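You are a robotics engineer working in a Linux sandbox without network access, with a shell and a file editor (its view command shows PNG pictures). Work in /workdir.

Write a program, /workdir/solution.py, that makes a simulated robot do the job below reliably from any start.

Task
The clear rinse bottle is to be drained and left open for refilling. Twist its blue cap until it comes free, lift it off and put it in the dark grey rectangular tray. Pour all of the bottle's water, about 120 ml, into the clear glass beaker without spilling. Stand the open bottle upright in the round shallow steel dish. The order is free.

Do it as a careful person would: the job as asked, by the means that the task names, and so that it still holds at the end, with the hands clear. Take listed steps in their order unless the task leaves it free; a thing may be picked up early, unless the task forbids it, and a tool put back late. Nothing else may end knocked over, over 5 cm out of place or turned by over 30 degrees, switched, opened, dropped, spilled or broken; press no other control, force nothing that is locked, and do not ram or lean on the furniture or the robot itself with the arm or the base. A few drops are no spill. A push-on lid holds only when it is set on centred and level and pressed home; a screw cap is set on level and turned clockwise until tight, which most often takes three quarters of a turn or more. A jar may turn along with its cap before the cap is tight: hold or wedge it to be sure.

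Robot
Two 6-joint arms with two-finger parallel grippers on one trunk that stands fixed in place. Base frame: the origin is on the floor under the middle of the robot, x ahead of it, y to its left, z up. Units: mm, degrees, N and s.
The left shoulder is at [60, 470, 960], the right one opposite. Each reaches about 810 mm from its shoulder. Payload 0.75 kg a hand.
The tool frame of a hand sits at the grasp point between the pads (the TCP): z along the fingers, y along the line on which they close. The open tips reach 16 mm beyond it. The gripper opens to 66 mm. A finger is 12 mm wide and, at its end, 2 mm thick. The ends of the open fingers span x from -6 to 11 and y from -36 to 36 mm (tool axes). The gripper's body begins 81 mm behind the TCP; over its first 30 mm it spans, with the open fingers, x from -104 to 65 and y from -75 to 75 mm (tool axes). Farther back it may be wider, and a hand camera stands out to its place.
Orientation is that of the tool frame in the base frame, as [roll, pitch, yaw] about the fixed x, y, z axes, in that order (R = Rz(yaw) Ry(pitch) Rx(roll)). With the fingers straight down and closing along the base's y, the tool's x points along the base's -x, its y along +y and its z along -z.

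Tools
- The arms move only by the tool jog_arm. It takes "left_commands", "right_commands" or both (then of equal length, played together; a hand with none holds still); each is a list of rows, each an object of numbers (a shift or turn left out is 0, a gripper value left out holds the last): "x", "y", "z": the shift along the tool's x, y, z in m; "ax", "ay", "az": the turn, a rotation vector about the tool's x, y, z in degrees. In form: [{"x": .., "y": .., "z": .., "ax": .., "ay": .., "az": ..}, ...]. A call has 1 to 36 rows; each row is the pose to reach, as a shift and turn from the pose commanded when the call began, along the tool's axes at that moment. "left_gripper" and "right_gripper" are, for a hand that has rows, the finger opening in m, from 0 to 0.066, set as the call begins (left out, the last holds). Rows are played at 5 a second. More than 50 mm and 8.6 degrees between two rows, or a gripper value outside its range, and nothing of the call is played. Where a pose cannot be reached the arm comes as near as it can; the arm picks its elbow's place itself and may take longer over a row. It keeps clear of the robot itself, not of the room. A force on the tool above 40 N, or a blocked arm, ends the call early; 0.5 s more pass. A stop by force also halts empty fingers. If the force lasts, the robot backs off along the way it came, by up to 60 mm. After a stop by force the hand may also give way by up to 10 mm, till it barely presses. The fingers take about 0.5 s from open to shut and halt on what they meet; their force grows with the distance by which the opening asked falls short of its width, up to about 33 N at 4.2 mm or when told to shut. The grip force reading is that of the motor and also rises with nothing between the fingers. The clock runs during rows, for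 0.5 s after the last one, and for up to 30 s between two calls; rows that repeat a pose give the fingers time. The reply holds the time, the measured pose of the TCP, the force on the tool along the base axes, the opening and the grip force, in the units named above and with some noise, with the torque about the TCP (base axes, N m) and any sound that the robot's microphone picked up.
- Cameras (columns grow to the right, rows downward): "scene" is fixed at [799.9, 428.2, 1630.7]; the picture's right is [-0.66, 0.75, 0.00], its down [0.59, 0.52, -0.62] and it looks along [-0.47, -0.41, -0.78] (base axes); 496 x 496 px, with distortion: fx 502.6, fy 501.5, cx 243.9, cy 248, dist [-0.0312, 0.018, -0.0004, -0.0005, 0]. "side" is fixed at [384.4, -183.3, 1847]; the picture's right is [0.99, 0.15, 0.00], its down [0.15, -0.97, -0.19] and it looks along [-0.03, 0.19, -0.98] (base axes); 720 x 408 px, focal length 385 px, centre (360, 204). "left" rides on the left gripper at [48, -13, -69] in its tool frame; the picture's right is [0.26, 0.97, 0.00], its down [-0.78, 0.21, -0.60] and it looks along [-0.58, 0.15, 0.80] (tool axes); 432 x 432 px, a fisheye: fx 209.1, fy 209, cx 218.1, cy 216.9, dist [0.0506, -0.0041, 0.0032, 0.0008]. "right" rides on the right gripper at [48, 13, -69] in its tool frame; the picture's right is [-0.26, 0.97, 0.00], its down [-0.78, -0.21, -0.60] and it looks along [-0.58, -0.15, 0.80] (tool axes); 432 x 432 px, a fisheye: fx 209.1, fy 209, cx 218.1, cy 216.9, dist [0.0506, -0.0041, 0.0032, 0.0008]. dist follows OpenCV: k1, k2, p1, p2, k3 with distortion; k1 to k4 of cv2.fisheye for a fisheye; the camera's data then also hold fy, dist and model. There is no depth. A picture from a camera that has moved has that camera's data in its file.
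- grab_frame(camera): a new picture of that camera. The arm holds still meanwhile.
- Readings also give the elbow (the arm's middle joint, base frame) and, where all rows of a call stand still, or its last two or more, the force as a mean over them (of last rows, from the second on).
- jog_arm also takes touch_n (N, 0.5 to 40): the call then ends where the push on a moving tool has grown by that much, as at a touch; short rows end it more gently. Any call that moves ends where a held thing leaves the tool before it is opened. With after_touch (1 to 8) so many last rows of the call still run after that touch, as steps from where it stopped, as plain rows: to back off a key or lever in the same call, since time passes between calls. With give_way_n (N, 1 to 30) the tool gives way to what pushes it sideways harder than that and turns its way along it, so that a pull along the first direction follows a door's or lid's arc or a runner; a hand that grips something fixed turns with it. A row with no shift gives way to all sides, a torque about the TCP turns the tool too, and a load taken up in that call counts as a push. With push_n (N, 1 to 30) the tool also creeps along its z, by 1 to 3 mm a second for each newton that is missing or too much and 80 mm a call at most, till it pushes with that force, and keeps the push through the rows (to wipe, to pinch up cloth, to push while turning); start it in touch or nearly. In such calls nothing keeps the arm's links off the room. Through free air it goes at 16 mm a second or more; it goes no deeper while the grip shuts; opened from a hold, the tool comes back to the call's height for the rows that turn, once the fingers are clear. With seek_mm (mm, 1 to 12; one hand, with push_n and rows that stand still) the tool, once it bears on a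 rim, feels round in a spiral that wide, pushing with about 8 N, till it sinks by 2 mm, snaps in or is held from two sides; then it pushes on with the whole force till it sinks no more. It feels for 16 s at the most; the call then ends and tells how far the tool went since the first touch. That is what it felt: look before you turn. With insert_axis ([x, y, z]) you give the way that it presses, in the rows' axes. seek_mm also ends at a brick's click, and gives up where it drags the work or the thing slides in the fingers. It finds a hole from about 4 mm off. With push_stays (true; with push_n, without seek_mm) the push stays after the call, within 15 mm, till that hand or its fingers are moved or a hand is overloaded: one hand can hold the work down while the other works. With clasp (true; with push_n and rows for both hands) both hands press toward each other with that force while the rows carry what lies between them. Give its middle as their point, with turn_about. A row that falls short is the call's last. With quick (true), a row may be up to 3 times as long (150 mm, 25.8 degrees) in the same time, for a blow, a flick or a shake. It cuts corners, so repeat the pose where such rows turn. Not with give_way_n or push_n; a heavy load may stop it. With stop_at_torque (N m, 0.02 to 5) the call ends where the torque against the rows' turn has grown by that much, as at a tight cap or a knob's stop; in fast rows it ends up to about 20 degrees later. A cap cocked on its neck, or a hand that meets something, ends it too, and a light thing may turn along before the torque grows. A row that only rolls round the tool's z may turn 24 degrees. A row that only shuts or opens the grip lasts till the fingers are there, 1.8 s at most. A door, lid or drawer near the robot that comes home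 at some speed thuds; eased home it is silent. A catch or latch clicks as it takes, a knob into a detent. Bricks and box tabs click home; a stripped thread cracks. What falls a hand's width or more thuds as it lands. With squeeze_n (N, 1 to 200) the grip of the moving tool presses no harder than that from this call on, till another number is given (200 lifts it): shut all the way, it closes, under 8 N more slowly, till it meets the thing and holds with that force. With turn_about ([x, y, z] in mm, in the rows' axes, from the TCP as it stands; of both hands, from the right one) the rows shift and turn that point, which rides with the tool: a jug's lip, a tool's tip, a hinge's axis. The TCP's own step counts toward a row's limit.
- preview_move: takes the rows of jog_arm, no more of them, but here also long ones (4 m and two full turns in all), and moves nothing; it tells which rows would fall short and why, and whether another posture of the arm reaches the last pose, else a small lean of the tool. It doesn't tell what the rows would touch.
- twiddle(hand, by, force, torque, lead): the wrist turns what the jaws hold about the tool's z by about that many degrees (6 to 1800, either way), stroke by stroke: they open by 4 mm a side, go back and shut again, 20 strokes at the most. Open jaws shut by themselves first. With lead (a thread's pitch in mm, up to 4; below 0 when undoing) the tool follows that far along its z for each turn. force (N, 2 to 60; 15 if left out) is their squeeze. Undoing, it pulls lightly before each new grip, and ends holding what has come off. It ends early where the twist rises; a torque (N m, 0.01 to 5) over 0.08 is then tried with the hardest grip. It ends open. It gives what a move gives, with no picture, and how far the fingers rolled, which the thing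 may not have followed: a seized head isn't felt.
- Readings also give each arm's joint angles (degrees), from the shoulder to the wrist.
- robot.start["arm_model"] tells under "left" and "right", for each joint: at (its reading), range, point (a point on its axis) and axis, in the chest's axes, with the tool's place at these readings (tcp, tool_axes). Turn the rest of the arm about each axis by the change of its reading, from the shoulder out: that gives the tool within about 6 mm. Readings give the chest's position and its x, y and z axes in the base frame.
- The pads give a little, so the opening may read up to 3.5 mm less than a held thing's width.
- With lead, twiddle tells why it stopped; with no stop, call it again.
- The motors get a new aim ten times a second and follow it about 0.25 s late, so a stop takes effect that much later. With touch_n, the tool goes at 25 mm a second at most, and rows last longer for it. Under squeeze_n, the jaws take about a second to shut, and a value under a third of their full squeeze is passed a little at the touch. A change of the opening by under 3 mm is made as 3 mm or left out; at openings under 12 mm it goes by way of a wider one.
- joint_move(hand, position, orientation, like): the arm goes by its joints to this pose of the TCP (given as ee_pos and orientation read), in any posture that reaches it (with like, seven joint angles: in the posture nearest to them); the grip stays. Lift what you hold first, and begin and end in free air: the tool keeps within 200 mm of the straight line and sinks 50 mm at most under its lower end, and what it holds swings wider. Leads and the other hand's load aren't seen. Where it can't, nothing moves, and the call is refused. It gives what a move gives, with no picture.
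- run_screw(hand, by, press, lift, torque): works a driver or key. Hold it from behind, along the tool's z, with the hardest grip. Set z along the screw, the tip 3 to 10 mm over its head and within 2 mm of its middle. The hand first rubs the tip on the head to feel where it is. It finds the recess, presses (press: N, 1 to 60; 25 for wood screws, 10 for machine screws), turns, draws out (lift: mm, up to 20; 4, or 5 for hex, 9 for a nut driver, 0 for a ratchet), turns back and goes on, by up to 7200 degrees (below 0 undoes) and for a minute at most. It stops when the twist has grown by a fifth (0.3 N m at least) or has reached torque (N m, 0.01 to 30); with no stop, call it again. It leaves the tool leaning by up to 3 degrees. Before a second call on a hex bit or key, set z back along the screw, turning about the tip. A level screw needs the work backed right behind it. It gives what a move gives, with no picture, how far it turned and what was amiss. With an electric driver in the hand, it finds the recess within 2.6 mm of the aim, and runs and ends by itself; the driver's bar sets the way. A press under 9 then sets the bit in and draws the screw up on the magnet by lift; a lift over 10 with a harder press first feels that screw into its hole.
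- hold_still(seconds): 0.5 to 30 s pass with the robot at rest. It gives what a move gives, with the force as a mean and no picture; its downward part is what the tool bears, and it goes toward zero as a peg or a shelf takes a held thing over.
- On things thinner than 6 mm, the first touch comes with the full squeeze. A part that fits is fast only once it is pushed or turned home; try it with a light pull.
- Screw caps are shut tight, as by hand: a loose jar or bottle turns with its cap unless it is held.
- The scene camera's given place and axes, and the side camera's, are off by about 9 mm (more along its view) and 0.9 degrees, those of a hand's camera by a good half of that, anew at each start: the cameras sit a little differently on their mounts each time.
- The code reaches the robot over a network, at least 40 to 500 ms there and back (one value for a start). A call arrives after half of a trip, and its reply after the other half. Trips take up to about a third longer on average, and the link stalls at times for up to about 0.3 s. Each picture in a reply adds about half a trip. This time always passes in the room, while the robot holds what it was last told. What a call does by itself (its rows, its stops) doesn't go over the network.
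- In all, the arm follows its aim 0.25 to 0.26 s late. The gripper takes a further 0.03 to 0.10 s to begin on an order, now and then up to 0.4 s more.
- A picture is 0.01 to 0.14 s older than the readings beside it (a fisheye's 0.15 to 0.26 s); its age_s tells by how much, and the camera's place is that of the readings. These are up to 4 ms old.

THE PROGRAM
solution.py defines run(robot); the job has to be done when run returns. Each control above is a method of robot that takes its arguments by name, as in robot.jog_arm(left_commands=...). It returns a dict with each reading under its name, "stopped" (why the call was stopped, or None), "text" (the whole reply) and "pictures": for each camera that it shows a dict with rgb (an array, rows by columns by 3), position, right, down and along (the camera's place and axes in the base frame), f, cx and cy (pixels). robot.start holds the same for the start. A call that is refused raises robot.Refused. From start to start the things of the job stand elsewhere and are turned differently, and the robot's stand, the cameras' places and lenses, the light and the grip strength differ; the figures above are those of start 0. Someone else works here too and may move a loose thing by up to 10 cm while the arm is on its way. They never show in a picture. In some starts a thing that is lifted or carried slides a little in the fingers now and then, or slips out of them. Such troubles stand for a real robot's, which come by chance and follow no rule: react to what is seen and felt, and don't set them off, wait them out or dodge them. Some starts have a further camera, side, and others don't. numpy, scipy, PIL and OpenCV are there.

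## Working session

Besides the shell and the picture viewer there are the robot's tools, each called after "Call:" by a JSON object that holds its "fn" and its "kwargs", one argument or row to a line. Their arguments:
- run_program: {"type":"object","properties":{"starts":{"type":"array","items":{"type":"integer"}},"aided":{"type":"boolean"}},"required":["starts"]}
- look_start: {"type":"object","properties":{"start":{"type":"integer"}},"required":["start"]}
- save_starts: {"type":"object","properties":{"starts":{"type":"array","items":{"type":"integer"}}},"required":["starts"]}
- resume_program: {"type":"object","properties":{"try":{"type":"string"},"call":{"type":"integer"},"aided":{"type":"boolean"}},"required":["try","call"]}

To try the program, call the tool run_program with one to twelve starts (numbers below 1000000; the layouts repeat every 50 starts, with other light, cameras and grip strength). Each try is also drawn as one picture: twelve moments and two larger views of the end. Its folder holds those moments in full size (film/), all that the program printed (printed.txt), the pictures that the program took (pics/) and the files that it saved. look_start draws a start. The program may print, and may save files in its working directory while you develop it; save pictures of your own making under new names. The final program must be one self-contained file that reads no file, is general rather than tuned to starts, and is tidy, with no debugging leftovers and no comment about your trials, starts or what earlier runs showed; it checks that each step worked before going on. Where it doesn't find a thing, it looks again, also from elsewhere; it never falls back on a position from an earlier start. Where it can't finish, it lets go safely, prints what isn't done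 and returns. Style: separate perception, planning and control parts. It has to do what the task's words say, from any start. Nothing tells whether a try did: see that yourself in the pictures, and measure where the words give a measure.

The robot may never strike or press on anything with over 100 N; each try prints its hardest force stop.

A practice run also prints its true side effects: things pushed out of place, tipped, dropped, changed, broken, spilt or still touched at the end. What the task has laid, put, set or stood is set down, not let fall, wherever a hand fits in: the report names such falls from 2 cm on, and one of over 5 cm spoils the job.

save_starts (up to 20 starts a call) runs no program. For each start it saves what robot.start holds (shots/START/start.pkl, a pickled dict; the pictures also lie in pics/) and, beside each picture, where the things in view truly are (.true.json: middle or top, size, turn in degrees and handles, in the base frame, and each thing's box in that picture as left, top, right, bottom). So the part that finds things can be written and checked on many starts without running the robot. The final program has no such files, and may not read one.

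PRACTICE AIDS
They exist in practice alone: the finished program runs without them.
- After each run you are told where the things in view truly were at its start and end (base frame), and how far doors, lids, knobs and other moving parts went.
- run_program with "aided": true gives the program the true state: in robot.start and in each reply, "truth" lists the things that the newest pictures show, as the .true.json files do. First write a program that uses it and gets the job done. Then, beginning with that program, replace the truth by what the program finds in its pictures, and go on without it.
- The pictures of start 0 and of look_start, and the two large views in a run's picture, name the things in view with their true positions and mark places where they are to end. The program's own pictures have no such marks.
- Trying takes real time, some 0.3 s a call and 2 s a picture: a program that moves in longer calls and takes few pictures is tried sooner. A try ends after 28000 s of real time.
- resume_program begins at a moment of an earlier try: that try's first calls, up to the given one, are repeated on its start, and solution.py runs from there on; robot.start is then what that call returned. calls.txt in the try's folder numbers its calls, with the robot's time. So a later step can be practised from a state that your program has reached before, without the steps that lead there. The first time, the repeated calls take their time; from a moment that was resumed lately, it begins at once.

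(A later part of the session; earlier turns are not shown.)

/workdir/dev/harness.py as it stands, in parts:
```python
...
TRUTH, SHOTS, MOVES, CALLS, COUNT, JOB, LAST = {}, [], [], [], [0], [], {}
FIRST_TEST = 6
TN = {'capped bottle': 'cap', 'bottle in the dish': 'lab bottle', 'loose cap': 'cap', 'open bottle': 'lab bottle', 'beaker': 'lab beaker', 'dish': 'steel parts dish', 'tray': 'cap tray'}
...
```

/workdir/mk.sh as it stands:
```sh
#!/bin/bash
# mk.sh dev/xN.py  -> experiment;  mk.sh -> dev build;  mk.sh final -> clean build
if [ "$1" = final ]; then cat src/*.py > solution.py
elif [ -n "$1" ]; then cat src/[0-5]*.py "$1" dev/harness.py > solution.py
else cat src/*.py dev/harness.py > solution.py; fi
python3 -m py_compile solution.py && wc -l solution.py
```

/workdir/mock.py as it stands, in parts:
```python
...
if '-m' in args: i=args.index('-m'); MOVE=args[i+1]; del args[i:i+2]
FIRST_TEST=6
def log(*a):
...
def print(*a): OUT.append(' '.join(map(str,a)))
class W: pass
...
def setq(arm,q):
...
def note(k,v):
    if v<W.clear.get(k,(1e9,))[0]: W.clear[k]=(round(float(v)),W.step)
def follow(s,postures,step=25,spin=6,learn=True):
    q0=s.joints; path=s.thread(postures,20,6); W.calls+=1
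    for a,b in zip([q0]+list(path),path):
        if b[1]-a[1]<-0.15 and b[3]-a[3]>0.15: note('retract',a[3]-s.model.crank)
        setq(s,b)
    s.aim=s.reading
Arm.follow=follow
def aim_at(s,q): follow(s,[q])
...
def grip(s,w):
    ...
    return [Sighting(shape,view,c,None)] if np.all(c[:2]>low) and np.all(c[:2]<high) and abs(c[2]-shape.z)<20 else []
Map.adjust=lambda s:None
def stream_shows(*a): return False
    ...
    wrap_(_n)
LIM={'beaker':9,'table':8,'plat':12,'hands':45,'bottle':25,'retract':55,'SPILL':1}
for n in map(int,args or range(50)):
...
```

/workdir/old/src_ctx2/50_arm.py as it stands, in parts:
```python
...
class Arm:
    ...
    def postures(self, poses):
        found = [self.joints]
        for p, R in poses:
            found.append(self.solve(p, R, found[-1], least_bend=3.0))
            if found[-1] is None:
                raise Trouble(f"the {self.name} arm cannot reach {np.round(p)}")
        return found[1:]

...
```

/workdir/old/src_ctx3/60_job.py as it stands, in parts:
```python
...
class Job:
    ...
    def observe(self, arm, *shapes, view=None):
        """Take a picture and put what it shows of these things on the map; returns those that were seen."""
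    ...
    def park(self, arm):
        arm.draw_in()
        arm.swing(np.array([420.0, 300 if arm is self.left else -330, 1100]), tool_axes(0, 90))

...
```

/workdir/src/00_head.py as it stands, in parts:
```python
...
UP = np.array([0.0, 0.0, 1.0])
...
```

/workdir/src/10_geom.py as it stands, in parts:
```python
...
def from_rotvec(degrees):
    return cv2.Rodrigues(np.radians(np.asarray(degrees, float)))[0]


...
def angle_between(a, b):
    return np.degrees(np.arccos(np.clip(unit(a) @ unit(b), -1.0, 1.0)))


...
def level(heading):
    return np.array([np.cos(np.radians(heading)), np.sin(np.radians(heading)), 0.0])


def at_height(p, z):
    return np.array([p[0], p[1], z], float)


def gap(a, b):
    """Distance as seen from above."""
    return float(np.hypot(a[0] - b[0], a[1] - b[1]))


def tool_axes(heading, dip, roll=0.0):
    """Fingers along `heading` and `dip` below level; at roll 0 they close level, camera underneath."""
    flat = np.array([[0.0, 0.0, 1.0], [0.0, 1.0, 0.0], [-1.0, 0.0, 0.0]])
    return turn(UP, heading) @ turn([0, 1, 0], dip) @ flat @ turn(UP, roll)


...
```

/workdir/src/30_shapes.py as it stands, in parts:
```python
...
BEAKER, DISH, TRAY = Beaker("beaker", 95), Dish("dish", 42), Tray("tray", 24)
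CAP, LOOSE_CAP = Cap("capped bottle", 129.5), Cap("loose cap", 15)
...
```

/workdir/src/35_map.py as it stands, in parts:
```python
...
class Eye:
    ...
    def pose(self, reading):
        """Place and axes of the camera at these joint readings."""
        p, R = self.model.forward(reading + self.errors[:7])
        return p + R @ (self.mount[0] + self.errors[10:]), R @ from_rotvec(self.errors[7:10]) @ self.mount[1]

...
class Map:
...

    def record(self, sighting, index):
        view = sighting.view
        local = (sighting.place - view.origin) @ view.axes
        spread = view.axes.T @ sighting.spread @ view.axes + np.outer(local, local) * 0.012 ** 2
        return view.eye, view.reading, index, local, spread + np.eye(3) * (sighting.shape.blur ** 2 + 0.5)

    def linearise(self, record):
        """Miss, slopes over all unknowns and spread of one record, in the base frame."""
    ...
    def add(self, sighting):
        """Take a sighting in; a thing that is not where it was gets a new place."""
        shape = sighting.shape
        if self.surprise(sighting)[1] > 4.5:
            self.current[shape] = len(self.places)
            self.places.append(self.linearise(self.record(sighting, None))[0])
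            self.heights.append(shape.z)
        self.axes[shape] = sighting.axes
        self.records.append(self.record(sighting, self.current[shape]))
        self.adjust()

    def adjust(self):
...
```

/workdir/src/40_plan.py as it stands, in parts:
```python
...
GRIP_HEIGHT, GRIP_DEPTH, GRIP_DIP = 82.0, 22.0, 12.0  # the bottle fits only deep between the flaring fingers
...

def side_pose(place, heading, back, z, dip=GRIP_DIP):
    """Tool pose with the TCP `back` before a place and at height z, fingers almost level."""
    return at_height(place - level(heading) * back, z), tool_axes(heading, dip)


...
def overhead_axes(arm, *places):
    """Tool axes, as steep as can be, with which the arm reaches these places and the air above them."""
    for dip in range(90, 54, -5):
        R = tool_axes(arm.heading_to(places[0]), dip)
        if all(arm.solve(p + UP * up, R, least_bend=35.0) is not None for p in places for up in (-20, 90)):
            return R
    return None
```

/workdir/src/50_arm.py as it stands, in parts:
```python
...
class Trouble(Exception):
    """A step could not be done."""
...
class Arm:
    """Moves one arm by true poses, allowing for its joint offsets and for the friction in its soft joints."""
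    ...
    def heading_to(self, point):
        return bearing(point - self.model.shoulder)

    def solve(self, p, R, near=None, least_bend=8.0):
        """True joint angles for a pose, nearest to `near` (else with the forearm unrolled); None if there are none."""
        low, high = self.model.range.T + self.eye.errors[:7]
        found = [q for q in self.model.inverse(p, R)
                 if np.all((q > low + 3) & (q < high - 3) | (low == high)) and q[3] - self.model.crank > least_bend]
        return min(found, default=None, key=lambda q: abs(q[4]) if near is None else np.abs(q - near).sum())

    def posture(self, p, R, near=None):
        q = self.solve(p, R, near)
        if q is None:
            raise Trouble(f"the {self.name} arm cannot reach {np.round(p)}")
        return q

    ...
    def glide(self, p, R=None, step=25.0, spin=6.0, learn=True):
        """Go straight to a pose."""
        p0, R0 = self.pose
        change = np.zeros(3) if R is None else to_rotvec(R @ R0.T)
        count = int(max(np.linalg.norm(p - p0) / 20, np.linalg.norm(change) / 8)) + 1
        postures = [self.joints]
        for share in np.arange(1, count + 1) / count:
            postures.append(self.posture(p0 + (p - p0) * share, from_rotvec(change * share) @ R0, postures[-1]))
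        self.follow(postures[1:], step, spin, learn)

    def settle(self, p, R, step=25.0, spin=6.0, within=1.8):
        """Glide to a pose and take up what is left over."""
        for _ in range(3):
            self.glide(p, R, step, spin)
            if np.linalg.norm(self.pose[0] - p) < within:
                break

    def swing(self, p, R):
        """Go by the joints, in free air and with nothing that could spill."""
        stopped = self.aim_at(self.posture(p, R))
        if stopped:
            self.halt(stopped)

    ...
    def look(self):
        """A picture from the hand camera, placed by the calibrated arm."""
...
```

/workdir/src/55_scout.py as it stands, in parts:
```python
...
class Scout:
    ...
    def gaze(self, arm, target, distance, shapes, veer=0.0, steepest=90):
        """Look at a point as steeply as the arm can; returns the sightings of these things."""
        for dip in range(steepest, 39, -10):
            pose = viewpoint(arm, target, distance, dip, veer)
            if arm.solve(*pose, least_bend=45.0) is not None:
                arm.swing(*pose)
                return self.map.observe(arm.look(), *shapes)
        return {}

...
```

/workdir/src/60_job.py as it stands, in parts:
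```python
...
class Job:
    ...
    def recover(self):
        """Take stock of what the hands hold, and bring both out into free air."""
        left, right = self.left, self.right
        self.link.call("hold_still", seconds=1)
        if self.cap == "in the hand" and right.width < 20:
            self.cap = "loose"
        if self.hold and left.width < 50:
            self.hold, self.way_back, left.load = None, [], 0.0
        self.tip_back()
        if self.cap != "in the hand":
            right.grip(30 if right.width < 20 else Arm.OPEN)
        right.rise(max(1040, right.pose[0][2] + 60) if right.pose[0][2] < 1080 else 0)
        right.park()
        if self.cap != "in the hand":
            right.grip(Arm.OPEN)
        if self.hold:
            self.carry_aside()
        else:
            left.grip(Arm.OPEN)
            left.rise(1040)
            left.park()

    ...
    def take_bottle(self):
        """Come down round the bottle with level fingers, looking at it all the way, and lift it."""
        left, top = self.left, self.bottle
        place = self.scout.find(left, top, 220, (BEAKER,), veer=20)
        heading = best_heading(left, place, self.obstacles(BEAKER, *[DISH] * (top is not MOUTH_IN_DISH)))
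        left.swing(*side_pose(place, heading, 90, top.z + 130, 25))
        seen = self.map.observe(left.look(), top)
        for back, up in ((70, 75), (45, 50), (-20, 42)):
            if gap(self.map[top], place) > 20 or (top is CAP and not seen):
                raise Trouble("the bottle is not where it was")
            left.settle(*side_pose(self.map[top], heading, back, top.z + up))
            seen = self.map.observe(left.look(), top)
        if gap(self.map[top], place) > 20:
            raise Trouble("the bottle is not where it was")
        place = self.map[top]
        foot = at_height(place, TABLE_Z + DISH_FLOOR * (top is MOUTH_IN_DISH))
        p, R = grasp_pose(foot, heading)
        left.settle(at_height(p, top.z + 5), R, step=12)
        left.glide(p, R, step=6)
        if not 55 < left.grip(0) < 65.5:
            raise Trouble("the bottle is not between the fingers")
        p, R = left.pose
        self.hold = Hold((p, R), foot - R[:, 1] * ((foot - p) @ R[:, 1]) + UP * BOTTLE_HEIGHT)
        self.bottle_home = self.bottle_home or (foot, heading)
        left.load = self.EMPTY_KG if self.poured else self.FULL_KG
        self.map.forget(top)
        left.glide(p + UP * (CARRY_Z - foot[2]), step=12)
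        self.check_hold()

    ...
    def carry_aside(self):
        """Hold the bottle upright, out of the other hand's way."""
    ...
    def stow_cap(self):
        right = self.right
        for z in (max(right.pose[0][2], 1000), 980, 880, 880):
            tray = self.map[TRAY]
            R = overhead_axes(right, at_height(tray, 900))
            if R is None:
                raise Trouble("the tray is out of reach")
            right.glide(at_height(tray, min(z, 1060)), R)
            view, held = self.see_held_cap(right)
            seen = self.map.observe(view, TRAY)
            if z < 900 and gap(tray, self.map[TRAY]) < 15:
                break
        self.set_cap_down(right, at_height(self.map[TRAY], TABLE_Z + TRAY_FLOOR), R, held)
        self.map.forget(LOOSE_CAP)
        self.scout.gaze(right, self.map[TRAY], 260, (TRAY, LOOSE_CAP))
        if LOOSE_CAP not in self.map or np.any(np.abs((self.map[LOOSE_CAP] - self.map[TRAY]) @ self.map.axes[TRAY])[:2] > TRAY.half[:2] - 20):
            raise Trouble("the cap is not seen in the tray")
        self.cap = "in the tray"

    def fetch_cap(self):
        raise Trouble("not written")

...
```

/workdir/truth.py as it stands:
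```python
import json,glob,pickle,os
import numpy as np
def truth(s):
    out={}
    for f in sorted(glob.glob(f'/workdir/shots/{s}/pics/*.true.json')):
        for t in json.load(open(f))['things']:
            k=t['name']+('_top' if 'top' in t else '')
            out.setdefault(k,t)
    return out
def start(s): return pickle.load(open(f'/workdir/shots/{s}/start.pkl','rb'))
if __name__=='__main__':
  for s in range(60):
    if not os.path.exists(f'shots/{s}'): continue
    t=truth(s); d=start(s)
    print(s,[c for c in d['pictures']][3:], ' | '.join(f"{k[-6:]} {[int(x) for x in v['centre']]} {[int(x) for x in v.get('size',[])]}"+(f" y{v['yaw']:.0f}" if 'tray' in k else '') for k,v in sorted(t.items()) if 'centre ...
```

```bash
cd /workdir && python3 - <<'E'
s=open('mock.py').read()
s=s.replace("Map.adjust=lambda s:None","def adj(s): s.spread=np.eye(26+3*len(s.places))\nMap.adjust=adj")
open('mock.py','w').write(s)
E
time python3 mock.py
```

```text
0 ok 70 25 {'hands': (39, 'stow_cap'), 'retract': (46, 'stow_cap')} [] 0 
1 ok 70 25 {'retract': (46, 'stow_cap')} [] 0 
2 ok 68 25 {'retract': (45, 'stow_cap')} [] 0 
3 ok 70 25 {'retract': (45, 'take_bottle')} [] 0 
4 ok 70 25 {'retract': (45, 'stow_cap')} [] 0 
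5 ok 74 25 {'retract': (46, 'stow_cap')} [] 0 
6 ok 68 25 {'retract': (45, 'stow_cap')} [] 0 
7 ok 68 25 {'hands': (28, 'stow_cap'), 'retract': (45, 'stow_cap')} [] 0 
8 ok 101 31 {'retract': (45, 'stow_cap')} [] 0 
9 ok 70 25 {'retract': (45, 'stow_cap')} [] 0 
10 ok 72 25 {'retract': (45, 'stow_cap')} [] 0 
11 ok 70 25 {'retract': (46, 'stow_cap')} [] 0 
12 ok 70 25 {'retract': (45, 'stow_cap')} [] 0 
13 ok 68 25 {'retract': (45, 'stow_cap')} [] 0 
14 ok 70 25 {'retract': (45, 'stow_cap')} [] 0 
15 ok 72 25 {'hands': (15, 'stow_cap'), 'retract': (45, 'stow_cap')} [] 0 
16 ok 68 25 {'retract': (45, 'stow_cap')} [] 0 
17 ok 68 25 {'hands': (43, 'pour'), 'retract': (45, 'stow_cap')} [] 0 
18 ok 74 25 {'beaker': (6, 'unscrew'), 'retract': (46, 'stow_cap')} [] 0 
19 ok 70 25 {'retract': (46, 'stow_cap')} [] 0 
20 ok 72 25 {'retract': (45, 'stow_cap')} [] 0 
21 ok 70 25 {'retract': (45, 'stow_cap')} [] 0 
22 ok 79 30 {'hands': (22, 'pour'), 'retract': (50, 'unscrew')} [] 0 
23 FAIL 157 34 {'bottle': (0, 'give_up'), 'retract': (45, 'move_beaker')} ['pour: the beaker did not come along', 'pour: the beaker did not come along', 'pour: the beaker did not come along'] 6 
24 ok 72 25 {'hands': (37, 'stow_cap'), 'retract': (45, 'stow_cap')} [] 0 
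25 ok 70 25 {'retract': (45, 'stow_cap')} [] 0 
26 ok 70 25 {'retract': (45, 'stow_cap')} [] 0 
27 ok 66 25 {'retract': (45, 'stow_cap')} [] 0 
28 ok 70 25 {'retract': (45, 'stow_cap')} [] 0 
29 ok 70 25 {'retract': (45, 'stow_cap')} [] 0 
30 ok 68 25 {'retract': (45, 'stow_cap')} [] 0 
31 ok 72 25 {'retract': (45, 'stow_cap')} [] 0 
32 ok 68 25 {'retract': (45, 'stow_cap')} [] 0 
33 ok 68 25 {'retract': (45, 'stow_cap'), 'hands': (44, 'stow_cap')} [] 0 
34 ok 68 25 {'retract': (45, 'stow_cap')} [] 0 
35 ok 70 25 {'hands': (4, 'stow_cap'), 'retract': (45, 'stow_cap')} [] 0 
36 ok 76 25 {'retract': (36, 'stow_cap')} [] 0 
37 ok 70 25 {'retract': (45, 'stow_cap')} [] 0 
38 ok 76 25 {'hands': (41, 'pour'), 'retract': (45, 'stow_cap')} [] 0 
39 ok 70 25 {'retract': (45, 'survey')} [] 0 
40 ok 70 25 {'retract': (45, 'stow_cap')} [] 0 
41 ok 70 25 {'retract': (45, 'stow_cap')} [] 0 
42 ok 72 25 {'hands': (17, 'stow_cap'), 'retract': (45, 'stow_cap')} [] 0 
43 ok 70 25 {'retract': (46, 'stow_cap')} [] 0 
44 ok 70 25 {'retract': (45, 'stow_cap')} [] 0 
45 ok 70 25 {'retract': (46, 'stow_cap')} [] 0 
46 ok 66 25 {'retract': (46, 'stow_cap')} [] 0 
47 ok 70 25 {'retract': (45, 'stow_cap')} [] 0 
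48 ok 70 25 {'hands': (40, 'stow_cap'), 'retract': (45, 'stow_cap')} [] 0 
49 ok 70 25 {'hands': (39, 'pour'), 'retract': (45, 'stow_cap')} [] 0 
real	1m57.081s
user	1m54.811s
sys	0m2.244s
```

```bash
cd /workdir && python3 - <<'E'
s=open('mock.py').read()
s=s.replace("W.clear[k]=(round(float(v)),W.step)","W.clear[k]=(round(float(v)),W.step,W.line)")
s=s.replace("q0=s.joints; path=","W.line=s.name[0]+':'+'>'.join(f.name for f in traceback.extract_stack() if f.filename.startswith('src/') )[8:]+str([f.lineno for f in traceback.extract_stack() if '60_' in f.filename][-1]); q0=s.joints; path=")
open('mock.py','w').write(s)
E
python3 mock.py 3 18 22 36 39 49; python3 mock.py -v 23 | head -20 | cut -c1-150;  python3 mock.py -v 22 | cut -c1-150
```

```text
3 ok 70 25 {'retract': (45, 'take_bottle', 'l:take_bottle>swing103')} [] 0 
18 ok 74 25 {'beaker': (6, 'unscrew', 'l:unscrew>settle>glide172'), 'retract': (46, 'stow_cap', 'r:stow_cap>glide246')} [] 0 
22 ok 79 30 {'hands': (22, 'pour', 'l:pour330'), 'retract': (50, 'unscrew', 'r:unscrew>settle>glide187')} [] 0 
36 ok 76 25 {'retract': (36, 'stow_cap', 'r:stow_cap>glide246')} [] 0 
39 ok 70 25 {'retract': (45, 'survey', 'r:survey>survey>find>gaze>swing90')} [] 0 
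49 ok 70 25 {'hands': (39, 'pour', 'l:pour330'), 'retract': (45, 'stow_cap', 'r:stow_cap>glide246')} [] 0 
STEP survey
STEP take_bottle
STEP unscrew
cap in hand [ 355. -130. 1030.] moved [0. 0. 0.] 0.95 1.0 [ 0.  0. 57.]
cap in hand [ 355. -130. 1030.] moved [0. 0. 0.] 0.95 1.0 [ 0.  0. 57.]
cap_lifts [-0.  0. 12.] [0. 0. 0.] 45
STEP stow_cap
cap in right [ 2. -1. 14.] 0.95 0.6610169491525424 0.0
cap in right [ 2. -1. 14.] 0.95 0.6610169491525424 0.0
cap in right [ 2. -1. 14.] 0.95 0.6610169491525424 0.0
cap let go [0. 0. 0.] 0.95
STEP pour
STEP move_beaker
STEP recover
STEP pour
STEP move_beaker
STEP recover
STEP pour
STEP move_beaker
STEP recover
STEP survey
STEP take_bottle
STEP unscrew
cap in hand [ 355. -130. 1030.] moved [-0. -0.  0.] 0.95 1.0 [ 0.  0. 57.]
cap in hand [ 355. -130. 1030.] moved [0. 0. 0.] 0.95 1.0 [ 0.  0. 57.]
cap_lifts [-0.  0. 12.] [0. 0. 0.] 45
STEP stow_cap
cap in right [ 2. -1. 14.] 0.95 0.6440677966101694 0.0
cap in right [ 2. -1. 14.] 0.95 0.6440677966101694 0.0
cap in right [ 2. -1. 14.] 0.95 0.6440677966101694 0.0
cap let go [-0. -0. -0.] 0.95
STEP pour
pour: rim [ 0. -0. -0.] 0.95 mouth [-0. -0. -0.] 0.95 face 8.522272756163705
pour: rim [ 0. -0. -0.] 0.95 mouth [-0. -0. -0.] 0.95 face 9.777864526332197
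STEP stand_bottle
22 ok 79 30 {'hands': (22, 'pour', 'l:pour330'), 'retract': (50, 'unscrew', 'r:unscrew>settle>glide187')} [] 0 
```

```bash
cd /workdir && python3 - <<'E'
def sub(f,a,b):
    s=open(f).read(); assert s.count(a)==1,(f,a,s.count(a)); open(f,'w').write(s.replace(a,b))
f='src/35_map.py'
sub(f,'''    def record(self, sighting, index):''','''    def expect(self, shape, place):
        """Give a thing a new place, of which there is no sighting yet."""
        self.current[shape] = len(self.places)
        self.places.append(place)
        self.heights.append(shape.z)
        self.adjust()

    def record(self, sighting, index):''')
sub(f,'''            self.current[shape] = len(self.places)
            self.places.append(self.linearise(self.record(sighting, None))[0])
            self.heights.append(shape.z)
''','''            self.expect(shape, self.linearise(self.record(sighting, None))[0])
''')
f='src/60_job.py'
sub(f,'''        right.grip(Arm.OPEN)
        if gap(self.scout.find''','''        right.grip(Arm.OPEN)
        self.map.expect(BEAKER, target)
        if gap(self.scout.find''')
sub(f,'''        for z in (max(right.pose[0][2], 1000), 980, 880, 880):
            tray = self.map[TRAY]
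            R = overhead_axes(right, at_height(tray, 900))
            if R is None:
                raise Trouble("the tray is out of reach")
            right.glide(at_height(tray, min(z, 1060)), R)
''','''        if self.hold and gap(self.left.pose[0], self.map[TRAY]) < 190:
            self.carry_aside()
        right.glide(right.pose[0] - 80 * level(right.heading_to(right.pose[0]) + 20))
        for z in (980, 880, 880):
            tray = self.map[TRAY]
            R = overhead_axes(right, at_height(tray, 890))
            if R is None:
                raise Trouble("the tray is out of reach")
            right.glide(at_height(tray, z), R)
''')
sub(f,'''        self.cap = "in the tray"

''','''        self.cap = "in the tray"
        right.park()

''')
f='src/55_scout.py'
sub(f,'least_bend=45.0','least_bend=52.0')
s=open('mock.py').read()
s=s.replace("def adj(s): s.spread=np.eye(26+3*len(s.places))","""def adj(s):
    s.spread=np.eye(26+3*len(s.places))*0.01
    if s.records: r=s.records[-1]; s.places[r[2]]=s.linearise(r[:2]+(None,)+r[3:])[0]""").replace("'retract':55","'retract':47")
s=s.replace("        setq(s,b)\n","        setq(s,b)\n        if V and W.step==TRACE: builtins.print('   ',s.name,b,s.pose[0],round(angle_between(W.axis['mouth'],UP)))\n").replace("FIRST_TEST=6","import os; FIRST_TEST=6; TRACE=os.environ.get('TRACE')")
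open('mock.py','w').write(s)
E
TRACE=unscrew python3 mock.py -v 18 | head -40
```

```text
STEP survey
STEP take_bottle
STEP unscrew
    left [  62.   32.    0.   90. -125.   31.  136.] [431. -57. 978.] 0
    left [  63.   33.    0.   90. -128.   30.  137.] [427. -63. 977.] 0
    left [  63.   33.    0.   90. -130.   29.  138.] [423. -69. 978.] 0
    left [  63.   33.    0.   90. -132.   28.  140.] [419. -74. 978.] 0
    left [  63.   33.    0.   89. -134.   27.  141.] [415. -80. 977.] 0
    left [  63.   33.    0.   89. -136.   26.  143.] [412. -85. 978.] 0
    left [  63.   33.    0.   89. -138.   25.  145.] [408. -90. 978.] 0
    left [  63.   34.    0.   88. -141.   24.  146.] [404. -94. 977.] 0
    left [  63.   34.    0.   88. -143.   24.  148.] [401. -99. 978.] 0
    left [  63.   34.    0.   87. -145.   23.  150.] [ 398. -104.  978.] 0
    left [  63.   34.    0.   87. -148.   22.  152.] [ 395. -108.  977.] 0
    left [  63.   35.    0.   86. -150.   21.  154.] [ 392. -112.  978.] 0
    left [  63.   35.    0.   86. -153.   21.  157.] [ 388. -116.  978.] 0
    left [  64.   35.    0.   85. -156.   20.  159.] [ 385. -121.  977.] 0
    left [  64.   35.    0.   85. -159.   19.  161.] [ 382. -125.  978.] 0
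    left [  64.   36.    0.   84. -162.   19.  164.] [ 380. -129.  978.] 0
    left [  64.   36.    0.   83. -165.   18.  167.] [ 377. -133.  978.] 0
    left [  64.   36.    0.   83. -166.   18.  168.] [ 375. -135.  977.] 0
    left [  64.   36.    0.   83. -163.   17.  164.] [ 377. -133.  973.] 1
    left [  64.   36.    0.   83. -159.   16.  161.] [ 379. -131.  970.] 2
    left [  64.   36.    0.   83. -156.   15.  157.] [ 381. -129.  967.] 3
    left [  64.   36.    0.   83. -152.   15.  153.] [ 382. -127.  963.] 4
    left [  64.   37.    0.   83. -148.   14.  149.] [ 383. -126.  960.] 6
    left [  64.   37.    0.   83. -144.   13.  145.] [ 383. -124.  956.] 7
    left [  64.   37.    0.   83. -140.   12.  142.] [ 383. -123.  952.] 8
    left [  64.   37.    0.   83. -136.   12.  137.] [ 383. -122.  949.] 9
    left [  64.   37.    0.   83. -132.   11.  133.] [ 382. -121.  945.] 10
    left [  64.   37.    0.   82. -128.   10.  129.] [ 381. -120.  942.] 11
    left [  64.   37.    0.   82. -124.    9.  125.] [ 380. -119.  938.] 12
    left [  64.   37.    0.   82. -120.    8.  121.] [ 378. -119.  935.] 13
    left [  64.   37.    0.   82. -116.    7.  117.] [ 376. -119.  932.] 14
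    left [  64.   37.    0.   82. -111.    6.  112.] [ 374. -119.  930.] 15
    left [  64.   37.    0.   82. -107.    6.  108.] [ 372. -119.  928.] 15
    left [  64.   37.    0.   82. -103.    5.  104.] [ 369. -120.  926.] 16
    left [ 64.  37.   0.  82. -99.   4. 100.] [ 367. -121.  924.] 16
    left [ 64.  37.   0.  82. -95.   3.  95.] [ 364. -122.  923.] 17
    left [ 64.  37.   0.  82. -90.   2.  91.] [ 361. -123.  923.] 17Exception ignored on flushing sys.stdout:
BrokenPipeError: [Errno 32] Broken pipe
```

```bash
cd /workdir && python3 - <<'E'
def sub(f,a,b):
    s=open(f).read(); assert s.count(a)==1,(f,a,s.count(a)); open(f,'w').write(s.replace(a,b))
f='src/50_arm.py'
sub(f,'''            postures.append(self.posture(p0 + (p - p0) * share, from_rotvec(change * share) @ R0, postures[-1]))
''','''            postures.append(self.posture(p0 + (p - p0) * share, from_rotvec(change * share) @ R0, postures[-1]))
        if np.abs(np.diff(postures, axis=0)).max() > 100:
            raise Trouble(f"the {self.name} wrist would have to flip on its way")
''')
f='src/60_job.py'
sub(f,'''        left.swing(*side_pose(place, heading, 90, top.z + 130, 25))
        seen = self.map.observe(left.look(), top)
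        for back, up in ((70, 75), (45, 50), (-20, 42)):
            if gap(self.map[top], place) > 20 or (top is CAP and not seen):
                raise Trouble("the bottle is not where it was")
            left.settle(*side_pose(self.map[top], heading, back, top.z + up))
            seen = self.map.observe(left.look(), top)
        if gap(self.map[top], place) > 20:
            raise Trouble("the bottle is not where it was")
''','''        left.swing(*side_pose(place, heading, 90, top.z + 135))
        for back, up in ((90, 80), (45, 50), (-10, 40)):
            left.settle(*side_pose(self.map[top], heading, back, top.z + up))
            seen = self.map.observe(left.look(), top)
            if gap(self.map[top], place) > 25 or (top is CAP and back > 0 and not seen):
                raise Trouble("the bottle is not where it was")
''')
f='src/40_plan.py'
sub(f,'def side_pose(place, heading, back, z, dip=GRIP_DIP):','def side_pose(place, heading, back, z):')
sub(f,'level(heading) * back, z), tool_axes(heading, dip)','level(heading) * back, z), tool_axes(heading, GRIP_DIP)')
E
(python3 mock.py $(seq 0 24) > /tmp/m1 &  python3 mock.py $(seq 25 49) > /tmp/m2; wait); cat /tmp/m1 /tmp/m2 | cut -c1-220 | grep -v "^[0-9]* ok [0-9]* 2[0-9] {'retract': (4[3-7], 'stow_cap', '[^']*')} \[\] 0"
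```

```text
17 ok 69 23 {'hands': (43, 'pour', 'l:pour>tip_back367'), 'retract': (45, 'stow_cap', 'r:stow_cap>glide240')} [] 0 
22 ok 85 28 {'retract': (45, 'stow_cap', 'r:stow_cap>glide240')} ['unscrew: the left wrist would have to flip on its way'] 1 
23 ok 93 26 {'retract': (45, 'move_beaker', 'r:pour>move_beaker>find>gaze>swing293')} [] 0 
38 ok 77 23 {'hands': (41, 'pour', 'l:pour>tip_back367'), 'retract': (45, 'stow_cap', 'r:stow_cap>glide240')} [] 0 
49 ok 73 23 {'hands': (42, 'survey', 'r:survey>survey>park>draw_in90'), 'retract': (45, 'stow_cap', 'r:stow_cap>glide240')} [] 0 
```

```bash
cd /workdir && TRACE=take_bottle python3 mock.py -v 22 2>/dev/null | awk 'NR%9==0' | cut -c1-100 | head -30; python3 - <<'E'
from truth import *
print(start(0)['arm_model']['left']['range'])
E
```

```text
    left [35. 12.  0. 72. -6. 86. 28.] [ 443.  223. 1075.] 0
    left [ 48.  23.   0.  65. -14.  66.  30.] [ 467.   84. 1044.] 0
    left [44. 25.  0. 68.  0. 65. 10.] [ 459.   82. 1012.] 0
    left [ 37.  26.   0.  72.  23.  66. -22.] [450.  89. 989.] 0
    left [ 28.  27.   0.  77.  51.  66. -60.] [461.  97. 999.] 0
    left [ 21.  28.   0.  81.  73.  67. -91.] [ 495.  117. 1026.] 0
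    left [  17.   30.    0.   85.   87.   67. -112.] [ 522.  139. 1024.] 0
    left [  23.   39.    0.   82.   93.   62. -119.] [525.  85. 958.] 0
    left [  28.   50.    0.   73.   97.   57. -121.] [528.  27. 906.] 0
    left [  28.   47.    0.   73.   95.   57. -118.] [528.  28. 926.] 0
cap in hand [ 355. -130. 1030.] moved [0. 0. 0.] 0.95 1.0 [ 0.  0. 57.]
STEP stand_bottle
[[-175.0, 175.0], [-104.0, 70.0], [0.0, 0.0], [2.0, 178.0], [-175.0, 175.0], [-105.0, 126.0], [-175.0, 175.0]]
```

```bash
cd /workdir && python3 - <<'E'
def sub(f,a,b):
    s=open(f).read(); assert s.count(a)==1,(f,a,s.count(a)); open(f,'w').write(s.replace(a,b))
f='src/50_arm.py'
sub(f,'''        """True joint angles for a pose, nearest to `near` (else with the forearm unrolled); None if there are none."""''','''        """True joint angles for a pose, or None. Without `near`, a level hand gets its wrist bent up, any other down."""''')
sub(f,'''        return min(found, default=None, key=lambda q: abs(q[4]) if near is None else np.abs(q - near).sum())
''','''        if near is None:
            return min(found, default=None, key=lambda q: q[5] if R[2, 2] > -0.4 else abs(q[4]))
        return min(found, default=None, key=lambda q: np.abs(q - near).sum())
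''')
E
sed -i "s/'retract':47/'retract':44/; s/'hands':45/'hands':35/" mock.py
(python3 mock.py 22 18 23 8 > /tmp/m1; python3 mock.py -m mouth >> /tmp/m1 &  python3 mock.py -m beaker > /tmp/m2; wait); sleep 20; cat /tmp/m1 /tmp/m2 | cut -c1-260 | grep -v "ok [0-9]* [0-9]* {} \['pour: the beaker is not where it was'\] 1"
```

```text
17 ok 104 30 {'retract': (38, 'move_beaker', 'r:return_beaker>move_beaker>find>gaze>swing293')} ['pour: the beaker is not where it was'] 1 [ 570. -109.  875.]
29 ok 81 24 {'hands': (34, 'pour', 'l:pour>tip_back367')} ['pour: the beaker is not where it was'] 1 [589. -42. 875.]
```

```bash
cd /workdir && (python3 mock.py -m tray > /tmp/m1 &  python3 mock.py -m dish $(seq 0 9) > /tmp/m2; wait); cat /tmp/m1 /tmp/m2 | cut -c1-260; ./mk.sh; sed -i 's/^FIRST_TEST = 6/FIRST_TEST = 3/' solution.py
```

```text
1 FAIL 84 23 {} ['stow_cap: the cap is not seen in the tray', 'fetch_cap: not written', 'fetch_cap: not written'] 7 [ 426. -311.  804.]
27 FAIL 82 23 {} ['stow_cap: the cap is not seen in the tray', 'fetch_cap: not written', 'fetch_cap: not written'] 7 [ 375. -244.  804.]
34 FAIL 82 23 {} ['stow_cap: the cap is not seen in the tray', 'fetch_cap: not written', 'fetch_cap: not written'] 7 [ 487. -341.  804.]
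36 FAIL 73 23 {} [] 0 [ 545. -210.  804.]
0 FAIL 155 83 {} ['stand_bottle: the bottle is not seen standing in the dish', 'take_bottle: the open bottle was not found', 'take_bottle: the open bottle was not found'] 7 [396. 262. 822.]
1 FAIL 148 78 {} ['stand_bottle: the bottle is not seen standing in the dish', 'take_bottle: the open bottle was not found', 'take_bottle: the open bottle was not found'] 7 [457. 408. 822.]
2 FAIL 146 78 {} ['stand_bottle: the bottle is not seen standing in the dish', 'take_bottle: the open bottle was not found', 'take_bottle: the open bottle was not found'] 7 [397. 375. 822.]
3 FAIL 150 78 {} ['stand_bottle: the bottle is not seen standing in the dish', 'take_bottle: the open bottle was not found', 'take_bottle: the open bottle was not found'] 7 [400. 327. 822.]
4 FAIL 145 73 {} ['stand_bottle: the bottle is not seen standing in the dish', 'take_bottle: the open bottle was not found', 'take_bottle: the open bottle was not found'] 7 [543. 206. 822.]
5 FAIL 159 83 {} ['stand_bottle: the bottle is not seen standing in the dish', 'take_bottle: the open bottle was not found', 'take_bottle: the open bottle was not found'] 7 [494. 193. 822.]
6 FAIL 151 83 {} ['stand_bottle: the bottle is not seen standing in the dish', 'take_bottle: the open bottle was not found', 'take_bottle: the open bottle was not found'] 7 [310. 299. 822.]
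7 FAIL 148 78 {} ['stand_bottle: the bottle is not seen standing in the dish', 'take_bottle: the open bottle was not found', 'take_bottle: the open bottle was not found'] 7 [341. 227. 822.]
8 FAIL 167 81 {} ['stand_bottle: the bottle is not seen standing in the dish', 'take_bottle: the open bottle was not found', 'take_bottle: the open bottle was not found'] 7 [357. 280. 822.]
9 FAIL 150 78 {} ['stand_bottle: the bottle is not seen standing in the dish', 'take_bottle: the open bottle was not found', 'take_bottle: the open bottle was not found'] 7 [432. 379. 822.]
1469 solution.py
```

Call:
{"fn": "run_program", "kwargs": {
  "starts": [8,3],
  "aided": true
}}

```text
start 8: the program ran to its end; ended at 327 s after 206 calls; force stops 21, the hardest at 40 N; side effects: none; picture: runs/016_start8/film.png
truly, at the start (base frame, mm): lab bottle middle [505.0, 18.0, 848.0], turned 37.0 degrees; cap middle [505.0, 18.0, 909.0], turned 37.0 degrees; cap tray top [471.0, -419.0, 784.0], turned 66.0 degrees; lab beaker middle [471.0, -213.0, 827.0], turned -109.0 degrees; nut dish top [403.0, 192.0, 794.0], turned -166.0 degrees; steel parts dish middle [403.0, 192.0, 801.0], turned -166.0 degrees; cap tray middle [471.0, -419.0, 792.0], turned 66.0 degrees
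truly, at the end (base frame, mm): lab bottle middle [512.0, 22.0, 848.0], turned 35.0 degrees; cap middle [512.0, 22.0, 909.0], turned 35.0 degrees; cap tray top [471.0, -419.0, 784.0], turned 66.0 degrees; lab beaker middle [471.0, -213.0, 827.0], turned -109.0 degrees; nut dish top [403.0, 192.0, 794.0], turned -166.0 degrees; index card middle [660.0, -80.0, 781.0], turned -87.0 degrees; felt wiping block middle [640.0, 190.0, 789.0], turned -80.0 degrees; steel parts dish middle [403.0, 192.0, 801.0], turned -166.0 degrees; cap tray middle [471.0, -419.0, 792.0], turned 66.0 degrees; nut driver middle [630.0, -300.0, 795.0], turned -82.0 degrees; marking paint tin middle [830.0, 70.0, 796.0], turned -90.0 degrees; suspension bush middle [650.0, 310.0, 800.0], turned -90.0 degrees; rubber stamp middle [830.0, -140.0, 819.0], turned -90.0 degrees; right bench drawer middle [479.0, -300.0, 673.0], slid to 0.0 (shut 0.0, open 340.0)
truly, parts that move: right bench drawer slides from 0 (shut) to 340 (open) mm: 0 at the start, 0 to 0 on the way, 0 at the end; left bench drawer slides from 0 (shut) to 340 (open) mm: 0 at the start, 0 to 0 on the way, 0 at the end; scan button slides from 0 (shut) to 3 (open) mm: -0 at the start, -0 to -0 on the way, -0 at the end
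 stop); the commanded pose is now the measured one
recover: the left arm was stopped: stopped in row 6 (left hand): the force on the tool passed its limit at 40 N (the readings are from after the stop); the commanded pose is now the measured one
recover: the left arm was stopped: stopped in row 6 (left hand): the force on the tool passed its limit at 40 N (the readings are from after the stop); the commanded pose is now the measured one
recover: the left arm was stopped: stopped in row 5 (left hand): the force on the tool passed its limit at 40 N (the readings are from after the stop); the commanded pose is now the measured one
unscrew: the left arm was stopped: stopped in row 4 (left hand): the force on the tool passed its limit at 40 N (the readings are from after the stop); the commanded pose is now the measured one
recover: the left arm was stopped: stopped in row 6 (left hand): the force on the tool passed its limit at 40 N (the readings are from after the stop); the commanded pose is now the measured one
recover: the left arm was stopped: stopped in row 6 (left hand): the force on the tool passed its limit at 40 N (the readings are from after the stop); the commanded pose is now the measured one
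recover: the left arm was stopped: stopped in row 6 (left hand): the force on the tool passed its limit at 40 N (the readings are from after the stop); the commanded pose is now the measured one
unscrew: the left arm was stopped: stopped in row 5 (left hand): the force on the tool passed its limit at 40 N (the readings are from after the stop); the commanded pose is now the measured one
recover: the left arm was stopped: stopped in row 6 (left hand): the force on the tool passed its limit at 40 N (the readings are from after the stop); the commanded pose is now the measured one
recover: the left arm was stopped: stopped in row 6 (left hand): the force on the tool passed its limit at 40 N (the readings are from after the stop); the commanded pose is now the measured one
recover: the left arm was stopped: stopped in row 6 (left hand): the force on the tool passed its limit at 40 N (the readings are from after the stop); the commanded pose is now the measured one
put_bottle_back: the left arm was stopped: stopped in row 4 (left hand): the force on the tool passed its limit at 40 N (the readings are from after the stop); the commanded pose is now the measured one
Not done: put the cap in the tray; pour the water into the beaker; stand the open bottle in the dish

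start 3: the program ran to its end; ended at 358 s after 158 calls; force stops 0; side effects: none; picture: runs/016_start3/film.png
truly, at the start (base frame, mm): lab bottle middle [415.0, 86.0, 848.0], turned -10.0 degrees; cap middle [415.0, 86.0, 909.0], turned -10.0 degrees; cap tray top [381.0, -330.0, 784.0], turned -78.0 degrees; lab beaker middle [509.0, -79.0, 827.0], turned -174.0 degrees; nut dish top [340.0, 291.0, 794.0], turned 173.0 degrees; steel parts dish middle [340.0, 291.0, 801.0], turned 173.0 degrees; cap tray middle [381.0, -330.0, 792.0], turned -78.0 degrees; felt wiping block middle [590.0, 240.0, 789.0], turned -80.0 degrees
truly, at the end (base frame, mm): lab bottle middle [334.0, 286.0, 862.0], turned -39.0 degrees; cap middle [385.0, -331.0, 797.0], turned 18.0 degrees; cap tray top [381.0, -330.0, 784.0], turned -78.0 degrees; lab beaker middle [509.0, -79.0, 827.0], turned -174.0 degrees; steel parts dish middle [340.0, 291.0, 801.0], turned 173.0 degrees; cap tray middle [381.0, -330.0, 792.0], turned -78.0 degrees; nut driver middle [580.0, -250.0, 795.0], turned -82.0 degrees; felt wiping block middle [590.0, 240.0, 789.0], turned -80.0 degrees; suspension bush middle [600.0, 360.0, 800.0], turned -90.0 degrees; suspension bush middle [600.0, 425.0, 800.0], turned -90.0 degrees; left bench drawer middle [429.0, 350.0, 673.0], slid to 0.0 (shut 0.0, open 340.0); barcode scanner middle [610.0, -519.0, 798.0], turned -90.0 degrees; suspension bush middle [600.0, 490.0, 800.0], turned -90.0 degrees; torch middle [710.0, -250.0, 802.0], turned -96.0 degrees; right bench drawer middle [429.0, -250.0, 673.0], slid to 0.0 (shut 0.0, open 340.0)
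truly, parts that move: right bench drawer slides from 0 (shut) to 340 (open) mm: 0 at the start, 0 to 0 on the way, 0 at the end; left bench drawer slides from 0 (shut) to 340 (open) mm: 0 at the start, 0 to 0 on the way, 0 at the end; scan button slides from 0 (shut) to 3 (open) mm: -0 at the start, -0 to -0 on the way, -0 at the end; parts scale tare button slides from 0 (shut) to 2 (open) mm: -0 at the start, -0 to -0 on the way, -0 at the end
take_bottle: the bottle is not where it was
Done: the cap is in the tray, the water in the beaker and the open bottle in the dish.
```

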